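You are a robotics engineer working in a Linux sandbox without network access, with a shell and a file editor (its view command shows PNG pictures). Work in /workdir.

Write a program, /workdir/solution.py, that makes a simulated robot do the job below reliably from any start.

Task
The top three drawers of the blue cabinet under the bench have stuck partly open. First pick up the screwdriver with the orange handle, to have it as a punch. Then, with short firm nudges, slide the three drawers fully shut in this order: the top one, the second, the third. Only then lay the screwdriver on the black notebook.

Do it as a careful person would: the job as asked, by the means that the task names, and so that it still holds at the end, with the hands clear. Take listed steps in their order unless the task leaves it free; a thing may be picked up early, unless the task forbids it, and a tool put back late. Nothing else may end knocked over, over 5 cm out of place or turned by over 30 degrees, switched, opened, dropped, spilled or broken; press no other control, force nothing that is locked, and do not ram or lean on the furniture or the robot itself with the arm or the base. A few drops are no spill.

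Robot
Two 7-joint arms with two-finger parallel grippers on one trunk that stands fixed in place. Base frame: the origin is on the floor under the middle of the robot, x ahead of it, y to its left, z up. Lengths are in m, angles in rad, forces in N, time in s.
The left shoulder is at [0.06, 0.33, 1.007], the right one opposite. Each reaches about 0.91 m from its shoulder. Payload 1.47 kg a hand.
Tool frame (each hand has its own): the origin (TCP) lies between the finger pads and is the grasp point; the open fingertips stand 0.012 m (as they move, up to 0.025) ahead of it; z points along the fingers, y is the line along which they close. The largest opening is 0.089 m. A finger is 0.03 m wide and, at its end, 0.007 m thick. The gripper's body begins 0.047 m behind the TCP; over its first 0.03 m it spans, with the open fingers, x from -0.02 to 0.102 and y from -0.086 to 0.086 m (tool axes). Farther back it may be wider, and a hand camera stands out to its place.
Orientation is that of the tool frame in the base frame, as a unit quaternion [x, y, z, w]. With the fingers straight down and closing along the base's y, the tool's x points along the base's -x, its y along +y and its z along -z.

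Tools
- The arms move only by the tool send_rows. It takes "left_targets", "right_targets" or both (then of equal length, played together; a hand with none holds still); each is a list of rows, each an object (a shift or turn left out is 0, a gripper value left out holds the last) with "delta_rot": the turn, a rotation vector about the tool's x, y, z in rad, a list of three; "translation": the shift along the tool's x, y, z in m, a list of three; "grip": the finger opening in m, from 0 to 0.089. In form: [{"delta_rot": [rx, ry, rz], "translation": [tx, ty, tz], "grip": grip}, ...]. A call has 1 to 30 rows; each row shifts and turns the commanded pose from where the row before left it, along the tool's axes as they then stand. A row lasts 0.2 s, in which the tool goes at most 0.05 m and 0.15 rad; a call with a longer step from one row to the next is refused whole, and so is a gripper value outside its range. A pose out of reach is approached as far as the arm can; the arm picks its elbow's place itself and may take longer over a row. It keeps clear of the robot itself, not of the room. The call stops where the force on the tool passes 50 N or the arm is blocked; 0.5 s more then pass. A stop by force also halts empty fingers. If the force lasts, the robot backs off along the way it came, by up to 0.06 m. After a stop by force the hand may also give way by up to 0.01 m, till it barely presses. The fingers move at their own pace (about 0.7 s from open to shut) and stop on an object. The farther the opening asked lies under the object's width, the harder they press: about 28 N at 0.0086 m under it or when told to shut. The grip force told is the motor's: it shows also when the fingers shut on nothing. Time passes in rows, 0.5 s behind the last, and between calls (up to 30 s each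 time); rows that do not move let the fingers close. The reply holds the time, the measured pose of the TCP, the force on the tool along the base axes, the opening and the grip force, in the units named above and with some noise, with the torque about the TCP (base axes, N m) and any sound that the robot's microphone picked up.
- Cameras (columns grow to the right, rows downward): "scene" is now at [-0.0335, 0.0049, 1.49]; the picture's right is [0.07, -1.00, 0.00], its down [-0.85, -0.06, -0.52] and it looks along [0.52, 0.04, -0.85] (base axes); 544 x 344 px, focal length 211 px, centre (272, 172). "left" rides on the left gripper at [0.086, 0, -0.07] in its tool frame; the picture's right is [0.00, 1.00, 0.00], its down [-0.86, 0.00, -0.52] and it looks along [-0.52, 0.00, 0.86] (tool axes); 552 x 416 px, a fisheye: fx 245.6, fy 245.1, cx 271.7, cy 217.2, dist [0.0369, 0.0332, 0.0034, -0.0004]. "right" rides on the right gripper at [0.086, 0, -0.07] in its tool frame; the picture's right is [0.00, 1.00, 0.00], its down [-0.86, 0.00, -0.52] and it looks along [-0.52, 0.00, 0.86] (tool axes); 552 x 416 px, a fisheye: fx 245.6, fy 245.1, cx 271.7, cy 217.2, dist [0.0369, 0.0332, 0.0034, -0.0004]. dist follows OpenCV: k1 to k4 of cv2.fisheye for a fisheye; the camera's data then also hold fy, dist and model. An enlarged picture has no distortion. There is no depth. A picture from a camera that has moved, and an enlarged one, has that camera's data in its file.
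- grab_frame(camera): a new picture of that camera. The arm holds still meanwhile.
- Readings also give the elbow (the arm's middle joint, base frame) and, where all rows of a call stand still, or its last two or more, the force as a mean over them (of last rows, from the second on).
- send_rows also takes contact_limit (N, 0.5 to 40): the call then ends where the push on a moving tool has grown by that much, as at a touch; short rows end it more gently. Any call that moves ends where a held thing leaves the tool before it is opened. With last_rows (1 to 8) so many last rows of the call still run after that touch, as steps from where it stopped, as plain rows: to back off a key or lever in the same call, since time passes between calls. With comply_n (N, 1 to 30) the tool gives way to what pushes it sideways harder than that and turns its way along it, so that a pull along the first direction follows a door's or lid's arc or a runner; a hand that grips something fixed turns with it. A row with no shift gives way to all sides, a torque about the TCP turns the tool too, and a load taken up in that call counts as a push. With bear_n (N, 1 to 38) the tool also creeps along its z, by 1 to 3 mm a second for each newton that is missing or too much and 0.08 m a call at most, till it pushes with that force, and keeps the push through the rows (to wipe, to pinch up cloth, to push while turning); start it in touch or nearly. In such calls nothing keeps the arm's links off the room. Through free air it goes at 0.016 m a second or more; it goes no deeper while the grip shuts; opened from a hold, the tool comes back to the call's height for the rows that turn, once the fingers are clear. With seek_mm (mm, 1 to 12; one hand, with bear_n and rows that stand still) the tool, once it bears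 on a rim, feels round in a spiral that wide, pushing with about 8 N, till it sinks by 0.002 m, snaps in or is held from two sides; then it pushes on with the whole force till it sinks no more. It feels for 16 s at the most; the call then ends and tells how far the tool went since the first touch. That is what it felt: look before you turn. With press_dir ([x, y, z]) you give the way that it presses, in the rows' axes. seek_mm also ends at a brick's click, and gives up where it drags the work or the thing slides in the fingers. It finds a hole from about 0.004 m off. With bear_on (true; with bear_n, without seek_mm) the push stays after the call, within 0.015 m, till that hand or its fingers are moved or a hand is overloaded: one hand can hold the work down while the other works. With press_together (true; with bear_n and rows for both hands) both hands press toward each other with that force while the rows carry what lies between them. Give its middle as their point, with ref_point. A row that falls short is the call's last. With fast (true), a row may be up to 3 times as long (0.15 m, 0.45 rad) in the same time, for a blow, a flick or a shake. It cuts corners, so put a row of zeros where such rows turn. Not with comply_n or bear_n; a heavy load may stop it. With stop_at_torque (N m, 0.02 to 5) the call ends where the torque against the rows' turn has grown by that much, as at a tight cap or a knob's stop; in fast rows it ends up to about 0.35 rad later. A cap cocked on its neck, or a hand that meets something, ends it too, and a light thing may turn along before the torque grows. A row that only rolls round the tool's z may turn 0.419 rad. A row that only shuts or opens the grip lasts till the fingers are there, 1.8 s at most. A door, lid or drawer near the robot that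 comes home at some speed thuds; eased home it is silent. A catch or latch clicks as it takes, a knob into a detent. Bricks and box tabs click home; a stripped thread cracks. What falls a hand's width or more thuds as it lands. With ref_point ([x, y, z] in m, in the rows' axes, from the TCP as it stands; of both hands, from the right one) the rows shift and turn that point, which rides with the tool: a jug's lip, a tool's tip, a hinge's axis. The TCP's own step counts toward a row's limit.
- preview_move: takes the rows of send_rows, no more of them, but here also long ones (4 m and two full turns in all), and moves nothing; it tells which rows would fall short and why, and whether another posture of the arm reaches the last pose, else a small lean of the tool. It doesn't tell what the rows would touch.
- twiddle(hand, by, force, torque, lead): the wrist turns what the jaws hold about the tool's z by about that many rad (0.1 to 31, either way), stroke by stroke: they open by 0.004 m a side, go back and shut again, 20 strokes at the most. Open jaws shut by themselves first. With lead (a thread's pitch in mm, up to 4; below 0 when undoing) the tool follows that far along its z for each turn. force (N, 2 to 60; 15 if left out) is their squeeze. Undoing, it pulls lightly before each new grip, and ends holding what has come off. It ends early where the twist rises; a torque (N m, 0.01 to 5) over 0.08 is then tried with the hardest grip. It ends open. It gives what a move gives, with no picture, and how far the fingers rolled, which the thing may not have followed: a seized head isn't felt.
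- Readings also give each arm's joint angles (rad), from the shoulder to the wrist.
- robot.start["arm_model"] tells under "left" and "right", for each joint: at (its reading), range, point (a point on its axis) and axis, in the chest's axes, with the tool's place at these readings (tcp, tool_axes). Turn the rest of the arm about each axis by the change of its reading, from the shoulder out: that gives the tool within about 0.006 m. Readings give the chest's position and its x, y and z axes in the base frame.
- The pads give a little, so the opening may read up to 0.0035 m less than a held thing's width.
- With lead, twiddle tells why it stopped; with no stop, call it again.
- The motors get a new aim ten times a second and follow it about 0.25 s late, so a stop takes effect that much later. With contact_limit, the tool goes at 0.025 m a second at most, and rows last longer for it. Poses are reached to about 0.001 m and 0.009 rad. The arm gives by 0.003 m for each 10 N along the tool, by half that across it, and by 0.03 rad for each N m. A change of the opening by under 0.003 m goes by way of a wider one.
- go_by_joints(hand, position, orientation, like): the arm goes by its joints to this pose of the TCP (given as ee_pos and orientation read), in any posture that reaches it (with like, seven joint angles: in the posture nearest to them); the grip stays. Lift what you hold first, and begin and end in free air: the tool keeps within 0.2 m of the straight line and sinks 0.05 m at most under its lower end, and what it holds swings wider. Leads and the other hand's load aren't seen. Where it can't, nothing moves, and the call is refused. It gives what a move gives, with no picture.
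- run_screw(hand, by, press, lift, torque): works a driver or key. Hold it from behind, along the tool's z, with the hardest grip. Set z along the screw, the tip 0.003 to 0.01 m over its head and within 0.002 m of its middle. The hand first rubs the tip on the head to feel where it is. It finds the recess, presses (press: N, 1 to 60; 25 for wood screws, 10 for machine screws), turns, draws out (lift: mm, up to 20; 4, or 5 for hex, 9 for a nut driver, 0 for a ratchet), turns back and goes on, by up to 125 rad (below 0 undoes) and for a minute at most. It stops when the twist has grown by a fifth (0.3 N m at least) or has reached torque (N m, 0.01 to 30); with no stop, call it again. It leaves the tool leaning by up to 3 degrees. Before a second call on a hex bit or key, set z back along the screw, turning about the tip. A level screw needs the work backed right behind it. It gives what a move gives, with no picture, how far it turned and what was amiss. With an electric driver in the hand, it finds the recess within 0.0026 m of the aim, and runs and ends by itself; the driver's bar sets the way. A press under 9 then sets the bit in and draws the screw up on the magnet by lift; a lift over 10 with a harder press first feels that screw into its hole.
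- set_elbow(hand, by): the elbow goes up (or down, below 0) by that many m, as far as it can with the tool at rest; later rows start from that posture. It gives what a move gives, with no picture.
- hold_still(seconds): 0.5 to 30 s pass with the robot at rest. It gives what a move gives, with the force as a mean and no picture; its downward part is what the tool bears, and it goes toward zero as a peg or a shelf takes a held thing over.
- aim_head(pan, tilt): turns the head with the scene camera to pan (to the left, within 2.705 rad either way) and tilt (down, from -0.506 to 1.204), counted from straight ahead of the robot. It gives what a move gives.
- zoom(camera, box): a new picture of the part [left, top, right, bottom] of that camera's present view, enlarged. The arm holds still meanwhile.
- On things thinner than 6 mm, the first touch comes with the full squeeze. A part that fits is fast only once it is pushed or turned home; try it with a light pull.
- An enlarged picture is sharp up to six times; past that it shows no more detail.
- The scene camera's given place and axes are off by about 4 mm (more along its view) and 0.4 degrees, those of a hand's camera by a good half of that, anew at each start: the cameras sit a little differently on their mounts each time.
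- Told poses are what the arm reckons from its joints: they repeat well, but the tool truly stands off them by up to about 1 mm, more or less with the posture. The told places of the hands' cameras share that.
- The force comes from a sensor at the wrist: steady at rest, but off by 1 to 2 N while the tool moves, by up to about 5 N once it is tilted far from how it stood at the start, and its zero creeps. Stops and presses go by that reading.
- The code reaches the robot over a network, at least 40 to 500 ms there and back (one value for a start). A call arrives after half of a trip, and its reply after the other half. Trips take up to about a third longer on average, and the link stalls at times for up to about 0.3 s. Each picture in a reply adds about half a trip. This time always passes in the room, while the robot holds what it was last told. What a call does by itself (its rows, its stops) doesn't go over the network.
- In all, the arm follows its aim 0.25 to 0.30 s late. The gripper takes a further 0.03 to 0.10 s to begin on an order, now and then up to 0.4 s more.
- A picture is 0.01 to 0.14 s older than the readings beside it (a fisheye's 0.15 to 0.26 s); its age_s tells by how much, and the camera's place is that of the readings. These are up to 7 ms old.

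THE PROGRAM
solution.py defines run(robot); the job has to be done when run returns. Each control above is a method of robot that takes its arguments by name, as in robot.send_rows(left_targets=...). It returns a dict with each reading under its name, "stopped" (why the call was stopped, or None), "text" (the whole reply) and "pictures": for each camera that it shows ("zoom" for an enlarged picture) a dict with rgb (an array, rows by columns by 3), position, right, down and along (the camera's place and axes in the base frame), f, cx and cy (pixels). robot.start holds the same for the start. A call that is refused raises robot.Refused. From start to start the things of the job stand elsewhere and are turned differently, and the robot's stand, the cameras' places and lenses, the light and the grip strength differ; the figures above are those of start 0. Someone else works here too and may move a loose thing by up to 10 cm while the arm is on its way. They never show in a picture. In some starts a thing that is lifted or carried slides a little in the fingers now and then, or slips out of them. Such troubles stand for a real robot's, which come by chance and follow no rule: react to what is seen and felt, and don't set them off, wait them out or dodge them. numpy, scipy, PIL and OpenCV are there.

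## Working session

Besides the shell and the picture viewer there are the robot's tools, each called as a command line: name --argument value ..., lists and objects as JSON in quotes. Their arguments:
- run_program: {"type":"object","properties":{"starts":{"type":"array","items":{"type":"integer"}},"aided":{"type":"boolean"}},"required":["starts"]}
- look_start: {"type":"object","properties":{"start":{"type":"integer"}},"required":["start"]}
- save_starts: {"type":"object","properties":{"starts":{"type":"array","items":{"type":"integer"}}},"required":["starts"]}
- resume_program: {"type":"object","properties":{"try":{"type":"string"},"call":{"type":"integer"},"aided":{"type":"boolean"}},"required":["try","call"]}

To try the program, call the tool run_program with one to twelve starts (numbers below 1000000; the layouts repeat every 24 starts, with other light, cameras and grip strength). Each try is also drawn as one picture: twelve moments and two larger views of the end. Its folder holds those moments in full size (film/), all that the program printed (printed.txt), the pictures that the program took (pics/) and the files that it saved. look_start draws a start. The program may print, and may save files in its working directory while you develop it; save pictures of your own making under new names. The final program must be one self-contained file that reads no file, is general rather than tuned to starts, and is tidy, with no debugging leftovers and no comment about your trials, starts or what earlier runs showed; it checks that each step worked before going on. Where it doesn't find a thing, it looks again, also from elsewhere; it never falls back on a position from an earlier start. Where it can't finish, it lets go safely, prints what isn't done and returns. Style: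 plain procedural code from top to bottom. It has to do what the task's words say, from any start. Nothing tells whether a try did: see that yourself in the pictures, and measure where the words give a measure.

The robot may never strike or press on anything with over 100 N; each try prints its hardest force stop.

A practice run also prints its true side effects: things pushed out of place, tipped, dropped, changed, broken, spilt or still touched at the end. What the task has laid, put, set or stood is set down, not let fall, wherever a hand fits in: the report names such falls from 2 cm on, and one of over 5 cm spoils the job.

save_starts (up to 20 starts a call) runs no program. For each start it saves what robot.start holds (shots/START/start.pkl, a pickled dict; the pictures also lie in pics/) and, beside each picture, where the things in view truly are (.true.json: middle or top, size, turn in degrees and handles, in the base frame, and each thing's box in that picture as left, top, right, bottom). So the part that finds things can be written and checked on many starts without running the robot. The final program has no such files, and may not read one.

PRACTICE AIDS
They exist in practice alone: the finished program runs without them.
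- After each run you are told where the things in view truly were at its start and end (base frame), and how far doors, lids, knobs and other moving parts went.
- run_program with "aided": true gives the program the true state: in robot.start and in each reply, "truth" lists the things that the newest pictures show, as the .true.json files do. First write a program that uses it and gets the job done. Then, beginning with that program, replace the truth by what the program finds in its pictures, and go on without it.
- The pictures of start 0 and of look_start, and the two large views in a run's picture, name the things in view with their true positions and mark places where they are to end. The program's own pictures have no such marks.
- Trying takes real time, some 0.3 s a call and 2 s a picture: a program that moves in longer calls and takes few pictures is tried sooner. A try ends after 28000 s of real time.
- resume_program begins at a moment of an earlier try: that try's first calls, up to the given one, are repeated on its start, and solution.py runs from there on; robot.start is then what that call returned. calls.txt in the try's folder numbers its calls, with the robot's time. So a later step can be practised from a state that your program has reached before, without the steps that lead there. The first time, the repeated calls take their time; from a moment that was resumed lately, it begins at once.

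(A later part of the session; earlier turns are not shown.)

run_program --starts '[100,101,102,103,104,105,106,107,108,109,110,111]'

```text
start 100: the program ran to its end; ended at 199 s after 113 calls; force stops 0; side effects: none; picture: runs/034_start100/film.png
truly, at the start (base frame, m): cross screwdriver middle [0.558, -0.235, 0.915], turned 146.0 degrees; top drawer cabinet drawer middle [0.593, -0.1, 0.706], slid to 0.08 (shut 0.0, open 0.375); second drawer cabinet drawer middle [0.573, -0.1, 0.634], slid to 0.1 (shut 0.0, open 0.375); third drawer cabinet drawer middle [0.553, -0.1, 0.562], slid to 0.12 (shut 0.0, open 0.375); notebook middle [0.6, 0.159, 0.906], turned -174.0 degrees; emergency stop middle [0.8, 0.134, 0.984], slid to 0.0 (shut 0.0, open 0.008); parts scale tare button middle [0.779, -0.24, 0.919], slid to -0.0 (shut 0.0, open 0.002); bath timer dial middle [0.792, -0.365, 0.97], turned to 0.0 degrees (shut 0.0, open 90.0)
truly, at the end (base frame, m): cross screwdriver middle [0.597, 0.158, 0.928], turned 111.0 degrees; top drawer cabinet drawer middle [0.673, -0.1, 0.706], slid to -0.0 (shut 0.0, open 0.375); second drawer cabinet drawer middle [0.673, -0.1, 0.634], slid to -0.0 (shut 0.0, open 0.375); third drawer cabinet drawer middle [0.673, -0.1, 0.562], slid to -0.0 (shut 0.0, open 0.375); notebook middle [0.6, 0.159, 0.906], turned -174.0 degrees
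truly, parts that move: top drawer cabinet drawer slides from 0 (shut) to 375 (open) mm: 80 at the start, 0 to 80 on the way, -0 at the end; second drawer cabinet drawer slides from 0 (shut) to 375 (open) mm: 100 at the start, -0 to 100 on the way, -0 at the end; third drawer cabinet drawer slides from 0 (shut) to 375 (open) mm: 120 at the start, 0 to 120 on the way, -0 at the end; emergency stop slides from 0 (shut) to 8 (open) mm: 0 at the start, 0 to 0 on the way, 0 at the end; parts scale tare button slides from 0 (shut) to 2 (open) mm: -0 at the start, -0 to -0 on the way, -0 at the end; bath timer dial turns from 0 (shut) to 90 (open) degrees: 0 at the start, 0 to 0 on the way, 0 at the end; start button slides from 0 (shut) to 4 (open) mm: -0 at the start, -0 to -0 on the way, -0 at the end; focus button slides from 0 (shut) to 4 (open) mm: -0 at the start, -0 to -0 on the way, -0 at the end
Trying again: the screwdriver is not where it was.
Done: the three drawers are shut and the screwdriver lies on the notebook.

start 101: the program ran to its end; ended at 195 s after 140 calls; force stops 0; side effects: none; picture: runs/034_start101/film.png
truly, at the start (base frame, m): cross screwdriver middle [0.605, -0.225, 0.915], turned -80.0 degrees; top drawer cabinet drawer middle [0.593, -0.2, 0.706], slid to 0.08 (shut 0.0, open 0.375); second drawer cabinet drawer middle [0.573, -0.2, 0.634], slid to 0.1 (shut 0.0, open 0.375); third drawer cabinet drawer middle [0.553, -0.2, 0.562], slid to 0.12 (shut 0.0, open 0.375); notebook middle [0.6, 0.167, 0.906], turned 30.0 degrees
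truly, at the end (base frame, m): cross screwdriver middle [0.597, 0.169, 0.928], turned 90.0 degrees; top drawer cabinet drawer middle [0.673, -0.2, 0.706], slid to -0.0 (shut 0.0, open 0.375); second drawer cabinet drawer middle [0.673, -0.2, 0.634], slid to -0.0 (shut 0.0, open 0.375); third drawer cabinet drawer middle [0.673, -0.2, 0.562], slid to -0.0 (shut 0.0, open 0.375); notebook middle [0.6, 0.167, 0.906], turned 30.0 degrees
truly, parts that move: top drawer cabinet drawer slides from 0 (shut) to 375 (open) mm: 80 at the start, 0 to 80 on the way, -0 at the end; second drawer cabinet drawer slides from 0 (shut) to 375 (open) mm: 100 at the start, -0 to 100 on the way, -0 at the end; third drawer cabinet drawer slides from 0 (shut) to 375 (open) mm: 120 at the start, -0 to 120 on the way, -0 at the end; gauge plunger slides from 0 (shut) to 25 (open) mm: -0 at the start, -0 to -0 on the way, -0 at the end; emergency stop slides from 0 (shut) to 8 (open) mm: 0 at the start, 0 to 0 on the way, 0 at the end; reset button slides from 0 (shut) to 4 (open) mm: -0 at the start, -0 to -0 on the way, -0 at the end; main switch turns from 0 (shut) to 90 (open) degrees: 90 at the start, 90 to 90 on the way, 90 at the end; park button slides from 0 (shut) to 4 (open) mm: -0 at the start, -0 to -0 on the way, -0 at the end
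Trying again: the screwdriver slipped out of the fingers.
Done: the three drawers are shut and the screwdriver lies on the notebook.

start 102: the program ran to its end; ended at 211 s after 154 calls; force stops 0; side effects: none; picture: runs/034_start102/film.png
truly, at the start (base frame, m): cross screwdriver middle [0.777, -0.067, 0.915], turned 180.0 degrees; top drawer cabinet drawer middle [0.793, -0.2, 0.706], slid to 0.08 (shut 0.0, open 0.375); second drawer cabinet drawer middle [0.773, -0.2, 0.634], slid to 0.1 (shut 0.0, open 0.375); third drawer cabinet drawer middle [0.753, -0.2, 0.562], slid to 0.12 (shut 0.0, open 0.375); notebook middle [0.745, 0.21, 0.906], turned 176.0 degrees
truly, at the end (base frame, m): cross screwdriver middle [0.745, 0.219, 0.928], turned 41.0 degrees; top drawer cabinet drawer middle [0.873, -0.2, 0.706], slid to -0.0 (shut 0.0, open 0.375); second drawer cabinet drawer middle [0.873, -0.2, 0.634], slid to -0.0 (shut 0.0, open 0.375); third drawer cabinet drawer middle [0.873, -0.2, 0.562], slid to -0.0 (shut 0.0, open 0.375); notebook middle [0.745, 0.21, 0.906], turned 176.0 degrees
truly, parts that move: top drawer cabinet drawer slides from 0 (shut) to 375 (open) mm: 80 at the start, 0 to 80 on the way, -0 at the end; second drawer cabinet drawer slides from 0 (shut) to 375 (open) mm: 100 at the start, -0 to 100 on the way, -0 at the end; third drawer cabinet drawer slides from 0 (shut) to 375 (open) mm: 120 at the start, 0 to 120 on the way, -0 at the end; gauge plunger slides from 0 (shut) to 25 (open) mm: -0 at the start, -0 to -0 on the way, -0 at the end; emergency stop slides from 0 (shut) to 8 (open) mm: 0 at the start, 0 to 0 on the way, 0 at the end; reset button slides from 0 (shut) to 4 (open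) mm: -0 at the start, -0 to -0 on the way, -0 at the end; park button slides from 0 (shut) to 4 (open) mm: -0 at the start, -0 to -0 on the way, -0 at the end; main switch turns from 0 (shut) to 90 (open) degrees: 90 at the start, 90 to 90 on the way, 90 at the end
Done: the three drawers are shut and the screwdriver lies on the notebook.

start 103: the program ran to its end; ended at 146 s after 102 calls; force stops 0; side effects: none; picture: runs/034_start103/film.png
truly, at the start (base frame, m): cross screwdriver middle [0.482, -0.07, 0.915], turned 148.0 degrees; top drawer cabinet drawer middle [0.493, -0.2, 0.706], slid to 0.08 (shut 0.0, open 0.375); second drawer cabinet drawer middle [0.473, -0.2, 0.634], slid to 0.1 (shut 0.0, open 0.375); third drawer cabinet drawer middle [0.453, -0.2, 0.562], slid to 0.12 (shut 0.0, open 0.375); notebook middle [0.554, 0.161, 0.906], turned 6.0 degrees; emergency stop middle [0.7, 0.034, 0.984], slid to 0.0 (shut 0.0, open 0.008); gauge plunger middle [0.721, -0.105, 1.088], slid to -0.0 (shut 0.0, open 0.025); reset button middle [0.695, 0.114, 0.962], slid to -0.0 (shut 0.0, open 0.004); park button middle [0.695, 0.172, 0.962], slid to -0.0 (shut 0.0, open 0.004)
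truly, at the end (base frame, m): cross screwdriver middle [0.55, 0.164, 0.928], turned 60.0 degrees; top drawer cabinet drawer middle [0.573, -0.2, 0.706], slid to -0.0 (shut 0.0, open 0.375); second drawer cabinet drawer middle [0.573, -0.2, 0.634], slid to -0.0 (shut 0.0, open 0.375); third drawer cabinet drawer middle [0.573, -0.2, 0.562], slid to -0.0 (shut 0.0, open 0.375); notebook middle [0.555, 0.162, 0.906], turned 6.0 degrees
truly, parts that move: top drawer cabinet drawer slides from 0 (shut) to 375 (open) mm: 80 at the start, 0 to 80 on the way, -0 at the end; second drawer cabinet drawer slides from 0 (shut) to 375 (open) mm: 100 at the start, -0 to 100 on the way, -0 at the end; third drawer cabinet drawer slides from 0 (shut) to 375 (open) mm: 120 at the start, 0 to 120 on the way, -0 at the end; emergency stop slides from 0 (shut) to 8 (open) mm: 0 at the start, 0 to 0 on the way, 0 at the end; gauge plunger slides from 0 (shut) to 25 (open) mm: -0 at the start, -0 to -0 on the way, -0 at the end; reset button slides from 0 (shut) to 4 (open) mm: -0 at the start, -0 to -0 on the way, -0 at the end; park button slides from 0 (shut) to 4 (open) mm: -0 at the start, -0 to -0 on the way, -0 at the end; focus button slides from 0 (shut) to 4 (open) mm: -0 at the start, -0 to -0 on the way, -0 at the end
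Trying again: the notebook or the screwdriver has shifted.
Done: the three drawers are shut and the screwdriver lies on the notebook.

start 104: the program ran to its end; ended at 137 s after 104 calls; force stops 0; side effects: none; picture: runs/034_start104/film.png
truly, at the start (base frame, m): cross screwdriver middle [0.564, -0.057, 0.915], turned 132.0 degrees; top drawer cabinet drawer middle [0.593, -0.1, 0.706], slid to 0.08 (shut 0.0, open 0.375); second drawer cabinet drawer middle [0.573, -0.1, 0.634], slid to 0.1 (shut 0.0, open 0.375); third drawer cabinet drawer middle [0.553, -0.1, 0.562], slid to 0.12 (shut 0.0, open 0.375); notebook middle [0.571, 0.329, 0.906], turned -35.0 degrees
truly, at the end (base frame, m): cross screwdriver middle [0.574, 0.329, 0.928], turned 84.0 degrees; top drawer cabinet drawer middle [0.673, -0.1, 0.706], slid to -0.0 (shut 0.0, open 0.375); second drawer cabinet drawer middle [0.673, -0.1, 0.634], slid to -0.0 (shut 0.0, open 0.375); third drawer cabinet drawer middle [0.673, -0.1, 0.562], slid to -0.0 (shut 0.0, open 0.375); notebook middle [0.571, 0.329, 0.906], turned -35.0 degrees
truly, parts that move: top drawer cabinet drawer slides from 0 (shut) to 375 (open) mm: 80 at the start, 0 to 80 on the way, -0 at the end; second drawer cabinet drawer slides from 0 (shut) to 375 (open) mm: 100 at the start, 0 to 100 on the way, -0 at the end; third drawer cabinet drawer slides from 0 (shut) to 375 (open) mm: 120 at the start, 0 to 120 on the way, -0 at the end; start button slides from 0 (shut) to 4 (open) mm: -0 at the start, -0 to -0 on the way, -0 at the end; focus button slides from 0 (shut) to 4 (open) mm: -0 at the start, -0 to -0 on the way, -0 at the end; park button slides from 0 (shut) to 4 (open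) mm: -0 at the start, -0 to -0 on the way, -0 at the end; reset button slides from 0 (shut) to 4 (open) mm: -0 at the start, -0 to -0 on the way, -0 at the end; emergency stop slides from 0 (shut) to 8 (open) mm: 0 at the start, 0 to 0 on the way, 0 at the end
Done: the three drawers are shut and the screwdriver lies on the notebook.

start 105: the program ran to its end; ended at 224 s after 128 calls; force stops 0; side effects: none; picture: runs/034_start105/film.png
truly, at the start (base frame, m): cross screwdriver middle [0.621, -0.011, 0.915], turned -30.0 degrees; top drawer cabinet drawer middle [0.593, -0.1, 0.706], slid to 0.08 (shut 0.0, open 0.375); second drawer cabinet drawer middle [0.573, -0.1, 0.634], slid to 0.1 (shut 0.0, open 0.375); third drawer cabinet drawer middle [0.553, -0.1, 0.562], slid to 0.12 (shut 0.0, open 0.375); notebook middle [0.56, 0.195, 0.906], turned -176.0 degrees; parts scale tare button middle [0.779, -0.24, 0.919], slid to -0.0 (shut 0.0, open 0.002); bath timer dial middle [0.792, -0.365, 0.97], turned to 0.0 degrees (shut 0.0, open 90.0)
truly, at the end (base frame, m): cross screwdriver middle [0.557, 0.193, 0.928], turned 65.0 degrees; top drawer cabinet drawer middle [0.673, -0.1, 0.706], slid to -0.0 (shut 0.0, open 0.375); second drawer cabinet drawer middle [0.673, -0.1, 0.634], slid to -0.0 (shut 0.0, open 0.375); third drawer cabinet drawer middle [0.673, -0.1, 0.562], slid to -0.0 (shut 0.0, open 0.375); notebook middle [0.56, 0.195, 0.906], turned -176.0 degrees
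truly, parts that move: top drawer cabinet drawer slides from 0 (shut) to 375 (open) mm: 80 at the start, 0 to 80 on the way, -0 at the end; second drawer cabinet drawer slides from 0 (shut) to 375 (open) mm: 100 at the start, -0 to 100 on the way, -0 at the end; third drawer cabinet drawer slides from 0 (shut) to 375 (open) mm: 120 at the start, 0 to 120 on the way, -0 at the end; parts scale tare button slides from 0 (shut) to 2 (open) mm: -0 at the start, -0 to -0 on the way, -0 at the end; bath timer dial turns from 0 (shut) to 90 (open) degrees: 0 at the start, 0 to 0 on the way, 0 at the end; gauge plunger slides from 0 (shut) to 25 (open) mm: -0 at the start, -0 to -0 on the way, -0 at the end; emergency stop slides from 0 (shut) to 8 (open) mm: 0 at the start, 0 to 0 on the way, 0 at the end; reset button slides from 0 (shut) to 4 (open) mm: -0 at the start, -0 to -0 on the way, -0 at the end
Trying again: the screwdriver slipped out of the fingers.
Trying again: the notebook or the screwdriver has shifted.
Done: the three drawers are shut and the screwdriver lies on the notebook.

start 106: the program ran to its end; ended at 178 s after 110 calls; force stops 0; side effects: none; picture: runs/034_start106/film.png
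truly, at the start (base frame, m): cross screwdriver middle [0.636, -0.279, 0.915], turned 74.0 degrees; top drawer cabinet drawer middle [0.593, -0.15, 0.706], slid to 0.08 (shut 0.0, open 0.375); second drawer cabinet drawer middle [0.573, -0.15, 0.634], slid to 0.1 (shut 0.0, open 0.375); third drawer cabinet drawer middle [0.553, -0.15, 0.562], slid to 0.12 (shut 0.0, open 0.375); notebook middle [0.617, 0.172, 0.906], turned 119.0 degrees; emergency stop middle [0.8, 0.084, 0.984], slid to 0.0 (shut 0.0, open 0.008); reset button middle [0.795, 0.164, 0.962], slid to -0.0 (shut 0.0, open 0.004); gauge plunger middle [0.821, -0.055, 1.088], slid to -0.0 (shut 0.0, open 0.025)
truly, at the end (base frame, m): cross screwdriver middle [0.615, 0.176, 0.928], turned 59.0 degrees; top drawer cabinet drawer middle [0.673, -0.15, 0.706], slid to -0.0 (shut 0.0, open 0.375); second drawer cabinet drawer middle [0.673, -0.15, 0.634], slid to -0.0 (shut 0.0, open 0.375); third drawer cabinet drawer middle [0.673, -0.15, 0.562], slid to -0.0 (shut 0.0, open 0.375); notebook middle [0.617, 0.172, 0.906], turned 119.0 degrees
truly, parts that move: top drawer cabinet drawer slides from 0 (shut) to 375 (open) mm: 80 at the start, 0 to 80 on the way, -0 at the end; second drawer cabinet drawer slides from 0 (shut) to 375 (open) mm: 100 at the start, -0 to 100 on the way, -0 at the end; third drawer cabinet drawer slides from 0 (shut) to 375 (open) mm: 120 at the start, 0 to 120 on the way, -0 at the end; emergency stop slides from 0 (shut) to 8 (open) mm: 0 at the start, 0 to 0 on the way, 0 at the end; reset button slides from 0 (shut) to 4 (open) mm: -0 at the start, -0 to -0 on the way, -0 at the end; gauge plunger slides from 0 (shut) to 25 (open) mm: -0 at the start, -0 to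 -0 on the way, -0 at the end; start button slides from 0 (shut) to 4 (open) mm: -0 at the start, -0 to -0 on the way, -0 at the end; focus button slides from 0 (shut) to 4 (open) mm: -0 at the start, -0 to -0 on the way, -0 at the end
Done: the three drawers are shut and the screwdriver lies on the notebook.

start 107: the program ran to its end; ended at 147 s after 105 calls; force stops 0; side effects: none; picture: runs/034_start107/film.png
truly, at the start (base frame, m): cross screwdriver middle [0.62, -0.1, 0.915], turned 29.0 degrees; top drawer cabinet drawer middle [0.593, -0.2, 0.706], slid to 0.08 (shut 0.0, open 0.375); second drawer cabinet drawer middle [0.573, -0.2, 0.634], slid to 0.1 (shut 0.0, open 0.375); third drawer cabinet drawer middle [0.553, -0.2, 0.562], slid to 0.12 (shut 0.0, open 0.375); notebook middle [0.621, 0.25, 0.906], turned -82.0 degrees
truly, at the end (base frame, m): cross screwdriver middle [0.597, 0.245, 0.928], turned 53.0 degrees; top drawer cabinet drawer middle [0.673, -0.2, 0.706], slid to -0.0 (shut 0.0, open 0.375); second drawer cabinet drawer middle [0.673, -0.2, 0.634], slid to -0.0 (shut 0.0, open 0.375); third drawer cabinet drawer middle [0.673, -0.2, 0.562], slid to -0.0 (shut 0.0, open 0.375); notebook middle [0.621, 0.25, 0.906], turned -82.0 degrees
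truly, parts that move: top drawer cabinet drawer slides from 0 (shut) to 375 (open) mm: 80 at the start, 0 to 80 on the way, -0 at the end; second drawer cabinet drawer slides from 0 (shut) to 375 (open) mm: 100 at the start, 0 to 100 on the way, -0 at the end; third drawer cabinet drawer slides from 0 (shut) to 375 (open) mm: 120 at the start, 0 to 120 on the way, -0 at the end; gauge plunger slides from 0 (shut) to 25 (open) mm: -0 at the start, -0 to -0 on the way, -0 at the end; emergency stop slides from 0 (shut) to 8 (open) mm: 0 at the start, 0 to 0 on the way, 0 at the end; reset button slides from 0 (shut) to 4 (open) mm: -0 at the start, -0 to -0 on the way, -0 at the end; parts scale tare button slides from 0 (shut) to 2 (open) mm: -0 at the start, -0 to -0 on the way, -0 at the end; park button slides from 0 (shut) to 4 (open) mm: -0 at the start, -0 to -0 on the way, -0 at the end
Done: the three drawers are shut and the screwdriver lies on the notebook.

start 108: the program ran to its end; ended at 153 s after 119 calls; force stops 0; side effects: none; picture: runs/034_start108/film.png
truly, at the start (base frame, m): cross screwdriver middle [0.581, -0.298, 0.915], turned -173.0 degrees; top drawer cabinet drawer middle [0.593, -0.15, 0.706], slid to 0.08 (shut 0.0, open 0.375); second drawer cabinet drawer middle [0.573, -0.15, 0.634], slid to 0.1 (shut 0.0, open 0.375); third drawer cabinet drawer middle [0.553, -0.15, 0.562], slid to 0.12 (shut 0.0, open 0.375); notebook middle [0.571, 0.101, 0.906], turned 135.0 degrees
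truly, at the end (base frame, m): cross screwdriver middle [0.568, 0.104, 0.928], turned 16.0 degrees; top drawer cabinet drawer middle [0.673, -0.15, 0.706], slid to -0.0 (shut 0.0, open 0.375); second drawer cabinet drawer middle [0.673, -0.15, 0.634], slid to -0.0 (shut 0.0, open 0.375); third drawer cabinet drawer middle [0.673, -0.15, 0.562], slid to -0.0 (shut 0.0, open 0.375); notebook middle [0.571, 0.101, 0.906], turned 135.0 degrees
truly, parts that move: top drawer cabinet drawer slides from 0 (shut) to 375 (open) mm: 80 at the start, 0 to 80 on the way, -0 at the end; second drawer cabinet drawer slides from 0 (shut) to 375 (open) mm: 100 at the start, -0 to 100 on the way, -0 at the end; third drawer cabinet drawer slides from 0 (shut) to 375 (open) mm: 120 at the start, 0 to 120 on the way, -0 at the end; gauge plunger slides from 0 (shut) to 25 (open) mm: -0 at the start, -0 to -0 on the way, -0 at the end; emergency stop slides from 0 (shut) to 8 (open) mm: 0 at the start, 0 to 0 on the way, 0 at the end; bath timer dial turns from 0 (shut) to 90 (open) degrees: 0 at the start, 0 to 0 on the way, 0 at the end; bath start button slides from 0 (shut) to 4 (open) mm: -0 at the start, -0 to -0 on the way, -0 at the end; main switch turns from 0 (shut) to 90 (open) degrees: 90 at the start, 90 to 90 on the way, 90 at the end
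Trying again: the notebook or the screwdriver has shifted.
Done: the three drawers are shut and the screwdriver lies on the notebook.

start 109: the program ran to its end; ended at 157 s after 102 calls; force stops 0; side effects: none; picture: runs/034_start109/film.png
truly, at the start (base frame, m): cross screwdriver middle [0.607, 0.021, 0.915], turned -175.0 degrees; top drawer cabinet drawer middle [0.593, -0.05, 0.706], slid to 0.08 (shut 0.0, open 0.375); second drawer cabinet drawer middle [0.573, -0.05, 0.634], slid to 0.1 (shut 0.0, open 0.375); third drawer cabinet drawer middle [0.553, -0.05, 0.562], slid to 0.12 (shut 0.0, open 0.375); notebook middle [0.631, 0.24, 0.906], turned 156.0 degrees
truly, at the end (base frame, m): cross screwdriver middle [0.631, 0.246, 0.928], turned 36.0 degrees; top drawer cabinet drawer middle [0.673, -0.05, 0.706], slid to -0.0 (shut 0.0, open 0.375); second drawer cabinet drawer middle [0.673, -0.05, 0.634], slid to -0.0 (shut 0.0, open 0.375); third drawer cabinet drawer middle [0.673, -0.05, 0.562], slid to -0.0 (shut 0.0, open 0.375); notebook middle [0.631, 0.24, 0.906], turned 156.0 degrees
truly, parts that move: top drawer cabinet drawer slides from 0 (shut) to 375 (open) mm: 80 at the start, 0 to 80 on the way, -0 at the end; second drawer cabinet drawer slides from 0 (shut) to 375 (open) mm: 100 at the start, -0 to 100 on the way, -0 at the end; third drawer cabinet drawer slides from 0 (shut) to 375 (open) mm: 120 at the start, 0 to 120 on the way, -0 at the end; gauge plunger slides from 0 (shut) to 25 (open) mm: -0 at the start, -0 to -0 on the way, -0 at the end; emergency stop slides from 0 (shut) to 8 (open) mm: 0 at the start, 0 to 0 on the way, 0 at the end; reset button slides from 0 (shut) to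 4 (open) mm: -0 at the start, -0 to -0 on the way, -0 at the end; bath timer dial turns from 0 (shut) to 90 (open) degrees: 0 at the start, 0 to 0 on the way, 0 at the end; main switch turns from 0 (shut) to 90 (open) degrees: 90 at the start, 90 to 90 on the way, 90 at the end
Done: the three drawers are shut and the screwdriver lies on the notebook.

start 110: the program ran to its end; ended at 171 s after 132 calls; force stops 0; side effects: none; picture: runs/034_start110/film.png
truly, at the start (base frame, m): cross screwdriver middle [0.654, -0.251, 0.915], turned 31.0 degrees; top drawer cabinet drawer middle [0.693, -0.1, 0.706], slid to 0.08 (shut 0.0, open 0.375); second drawer cabinet drawer middle [0.673, -0.1, 0.634], slid to 0.1 (shut 0.0, open 0.375); third drawer cabinet drawer middle [0.653, -0.1, 0.562], slid to 0.12 (shut 0.0, open 0.375); notebook middle [0.697, 0.385, 0.906], turned 134.0 degrees
truly, at the end (base frame, m): cross screwdriver middle [0.692, 0.388, 0.928], turned 16.0 degrees; top drawer cabinet drawer middle [0.773, -0.1, 0.706], slid to -0.0 (shut 0.0, open 0.375); second drawer cabinet drawer middle [0.773, -0.1, 0.634], slid to -0.0 (shut 0.0, open 0.375); third drawer cabinet drawer middle [0.773, -0.1, 0.562], slid to -0.0 (shut 0.0, open 0.375); notebook middle [0.698, 0.385, 0.906], turned 134.0 degrees
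truly, parts that move: top drawer cabinet drawer slides from 0 (shut) to 375 (open) mm: 80 at the start, 0 to 80 on the way, -0 at the end; second drawer cabinet drawer slides from 0 (shut) to 375 (open) mm: 100 at the start, -0 to 100 on the way, -0 at the end; third drawer cabinet drawer slides from 0 (shut) to 375 (open) mm: 120 at the start, 0 to 120 on the way, -0 at the end; gauge plunger slides from 0 (shut) to 25 (open) mm: -0 at the start, -0 to -0 on the way, -0 at the end; bath timer dial turns from 0 (shut) to 90 (open) degrees: 0 at the start, 0 to 0 on the way, 0 at the end; bath start button slides from 0 (shut) to 4 (open) mm: -0 at the start, -0 to -0 on the way, -0 at the end; emergency stop slides from 0 (shut) to 8 (open) mm: 0 at the start, 0 to 0 on the way, 0 at the end; reset button slides from 0 (shut) to 4 (open) mm: -0 at the start, -0 to -0 on the way, -0 at the end
Done: the three drawers are shut and the screwdriver lies on the notebook.

start 111: the program ran to its end; ended at 169 s after 114 calls; force stops 0; side effects: none; picture: runs/034_start111/film.png
truly, at the start (base frame, m): cross screwdriver middle [0.554, -0.117, 0.915], turned 30.0 degrees; top drawer cabinet drawer middle [0.561, -0.136, 0.706], slid to 0.08 (shut 0.0, open 0.375); second drawer cabinet drawer middle [0.547, -0.122, 0.634], slid to 0.1 (shut 0.0, open 0.375); third drawer cabinet drawer middle [0.532, -0.108, 0.562], slid to 0.12 (shut 0.0, open 0.375); notebook middle [0.813, 0.064, 0.906], turned 105.0 degrees; bath timer dial middle [0.514, -0.464, 0.97], turned to 0.0 degrees (shut 0.0, open 90.0); parts scale tare button middle [0.593, -0.367, 0.919], slid to -0.0 (shut 0.0, open 0.002); bath start button middle [0.44, -0.539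, 0.965], slid to -0.0 (shut 0.0, open 0.004); bath lid middle [0.545, -0.566, 1.042], turned -135.0 degrees
truly, at the end (base frame, m): cross screwdriver middle [0.788, 0.061, 0.928], turned -30.0 degrees; top drawer cabinet drawer middle [0.617, -0.193, 0.706], slid to -0.0 (shut 0.0, open 0.375); second drawer cabinet drawer middle [0.617, -0.193, 0.634], slid to -0.0 (shut 0.0, open 0.375); third drawer cabinet drawer middle [0.617, -0.193, 0.562], slid to -0.0 (shut 0.0, open 0.375); notebook middle [0.813, 0.064, 0.906], turned 105.0 degrees; extractor switch middle [0.337, -0.655, 1.082], turned to 0.0 degrees (shut 0.0, open 90.0); extractor lid middle [0.397, -0.821, 1.076], turned to -0.0 degrees (shut 0.0, open 100.0); bath start button middle [0.44, -0.539, 0.965], slid to -0.0 (shut 0.0, open 0.004); bath lid middle [0.545, -0.566, 1.042], turned -135.0 degrees; bath timer dial middle [0.514, -0.464, 0.97], turned to 0.0 degrees (shut 0.0, open 90.0); ultrasonic bath middle [0.526, -0.547, 0.965], turned -135.0 degrees
truly, parts that move: top drawer cabinet drawer slides from 0 (shut) to 375 (open) mm: 80 at the start, 0 to 80 on the way, -0 at the end; second drawer cabinet drawer slides from 0 (shut) to 375 (open) mm: 100 at the start, 0 to 100 on the way, -0 at the end; third drawer cabinet drawer slides from 0 (shut) to 375 (open) mm: 120 at the start, 0 to 120 on the way, -0 at the end; bath timer dial turns from 0 (shut) to 90 (open) degrees: 0 at the start, 0 to 0 on the way, 0 at the end; parts scale tare button slides from 0 (shut) to 2 (open) mm: -0 at the start, -0 to -0 on the way, -0 at the end; bath start button slides from 0 (shut) to 4 (open) mm: -0 at the start, -0 to -0 on the way, -0 at the end; extractor switch turns from 0 (shut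) to 90 (open) degrees: 0 at the start, 0 to 0 on the way, 0 at the end; extractor lid turns from 0 (shut) to 100 (open) degrees: -0 at the start, -0 to -0 on the way, -0 at the end
Done: the three drawers are shut and the screwdriver lies on the notebook.
```

```bash
cd /workdir && cp solution.py solution_034.py && cat > t_ends.py <<'E'
import sys,glob,cv2,numpy as np
tiles=[]
for d in sorted(glob.glob(f'runs/{sys.argv[1]}')):
    im=cv2.imread(sorted(glob.glob(d+'/film/*.png'))[-1]); im=cv2.resize(im,(480,300),interpolation=cv2.INTER_AREA)
    cv2.putText(im,d[5:],(5,292),0,0.6,(0,255,255),2); tiles.append(im)
while len(tiles)%4: tiles.append(np.zeros_like(tiles[0]))
cv2.imwrite('tmp.png',np.vstack([np.hstack(tiles[i:i+4]) for i in range(0,len(tiles),4)]))
E
python3 t_ends.py '034_*'
```

```text
(no output)
```

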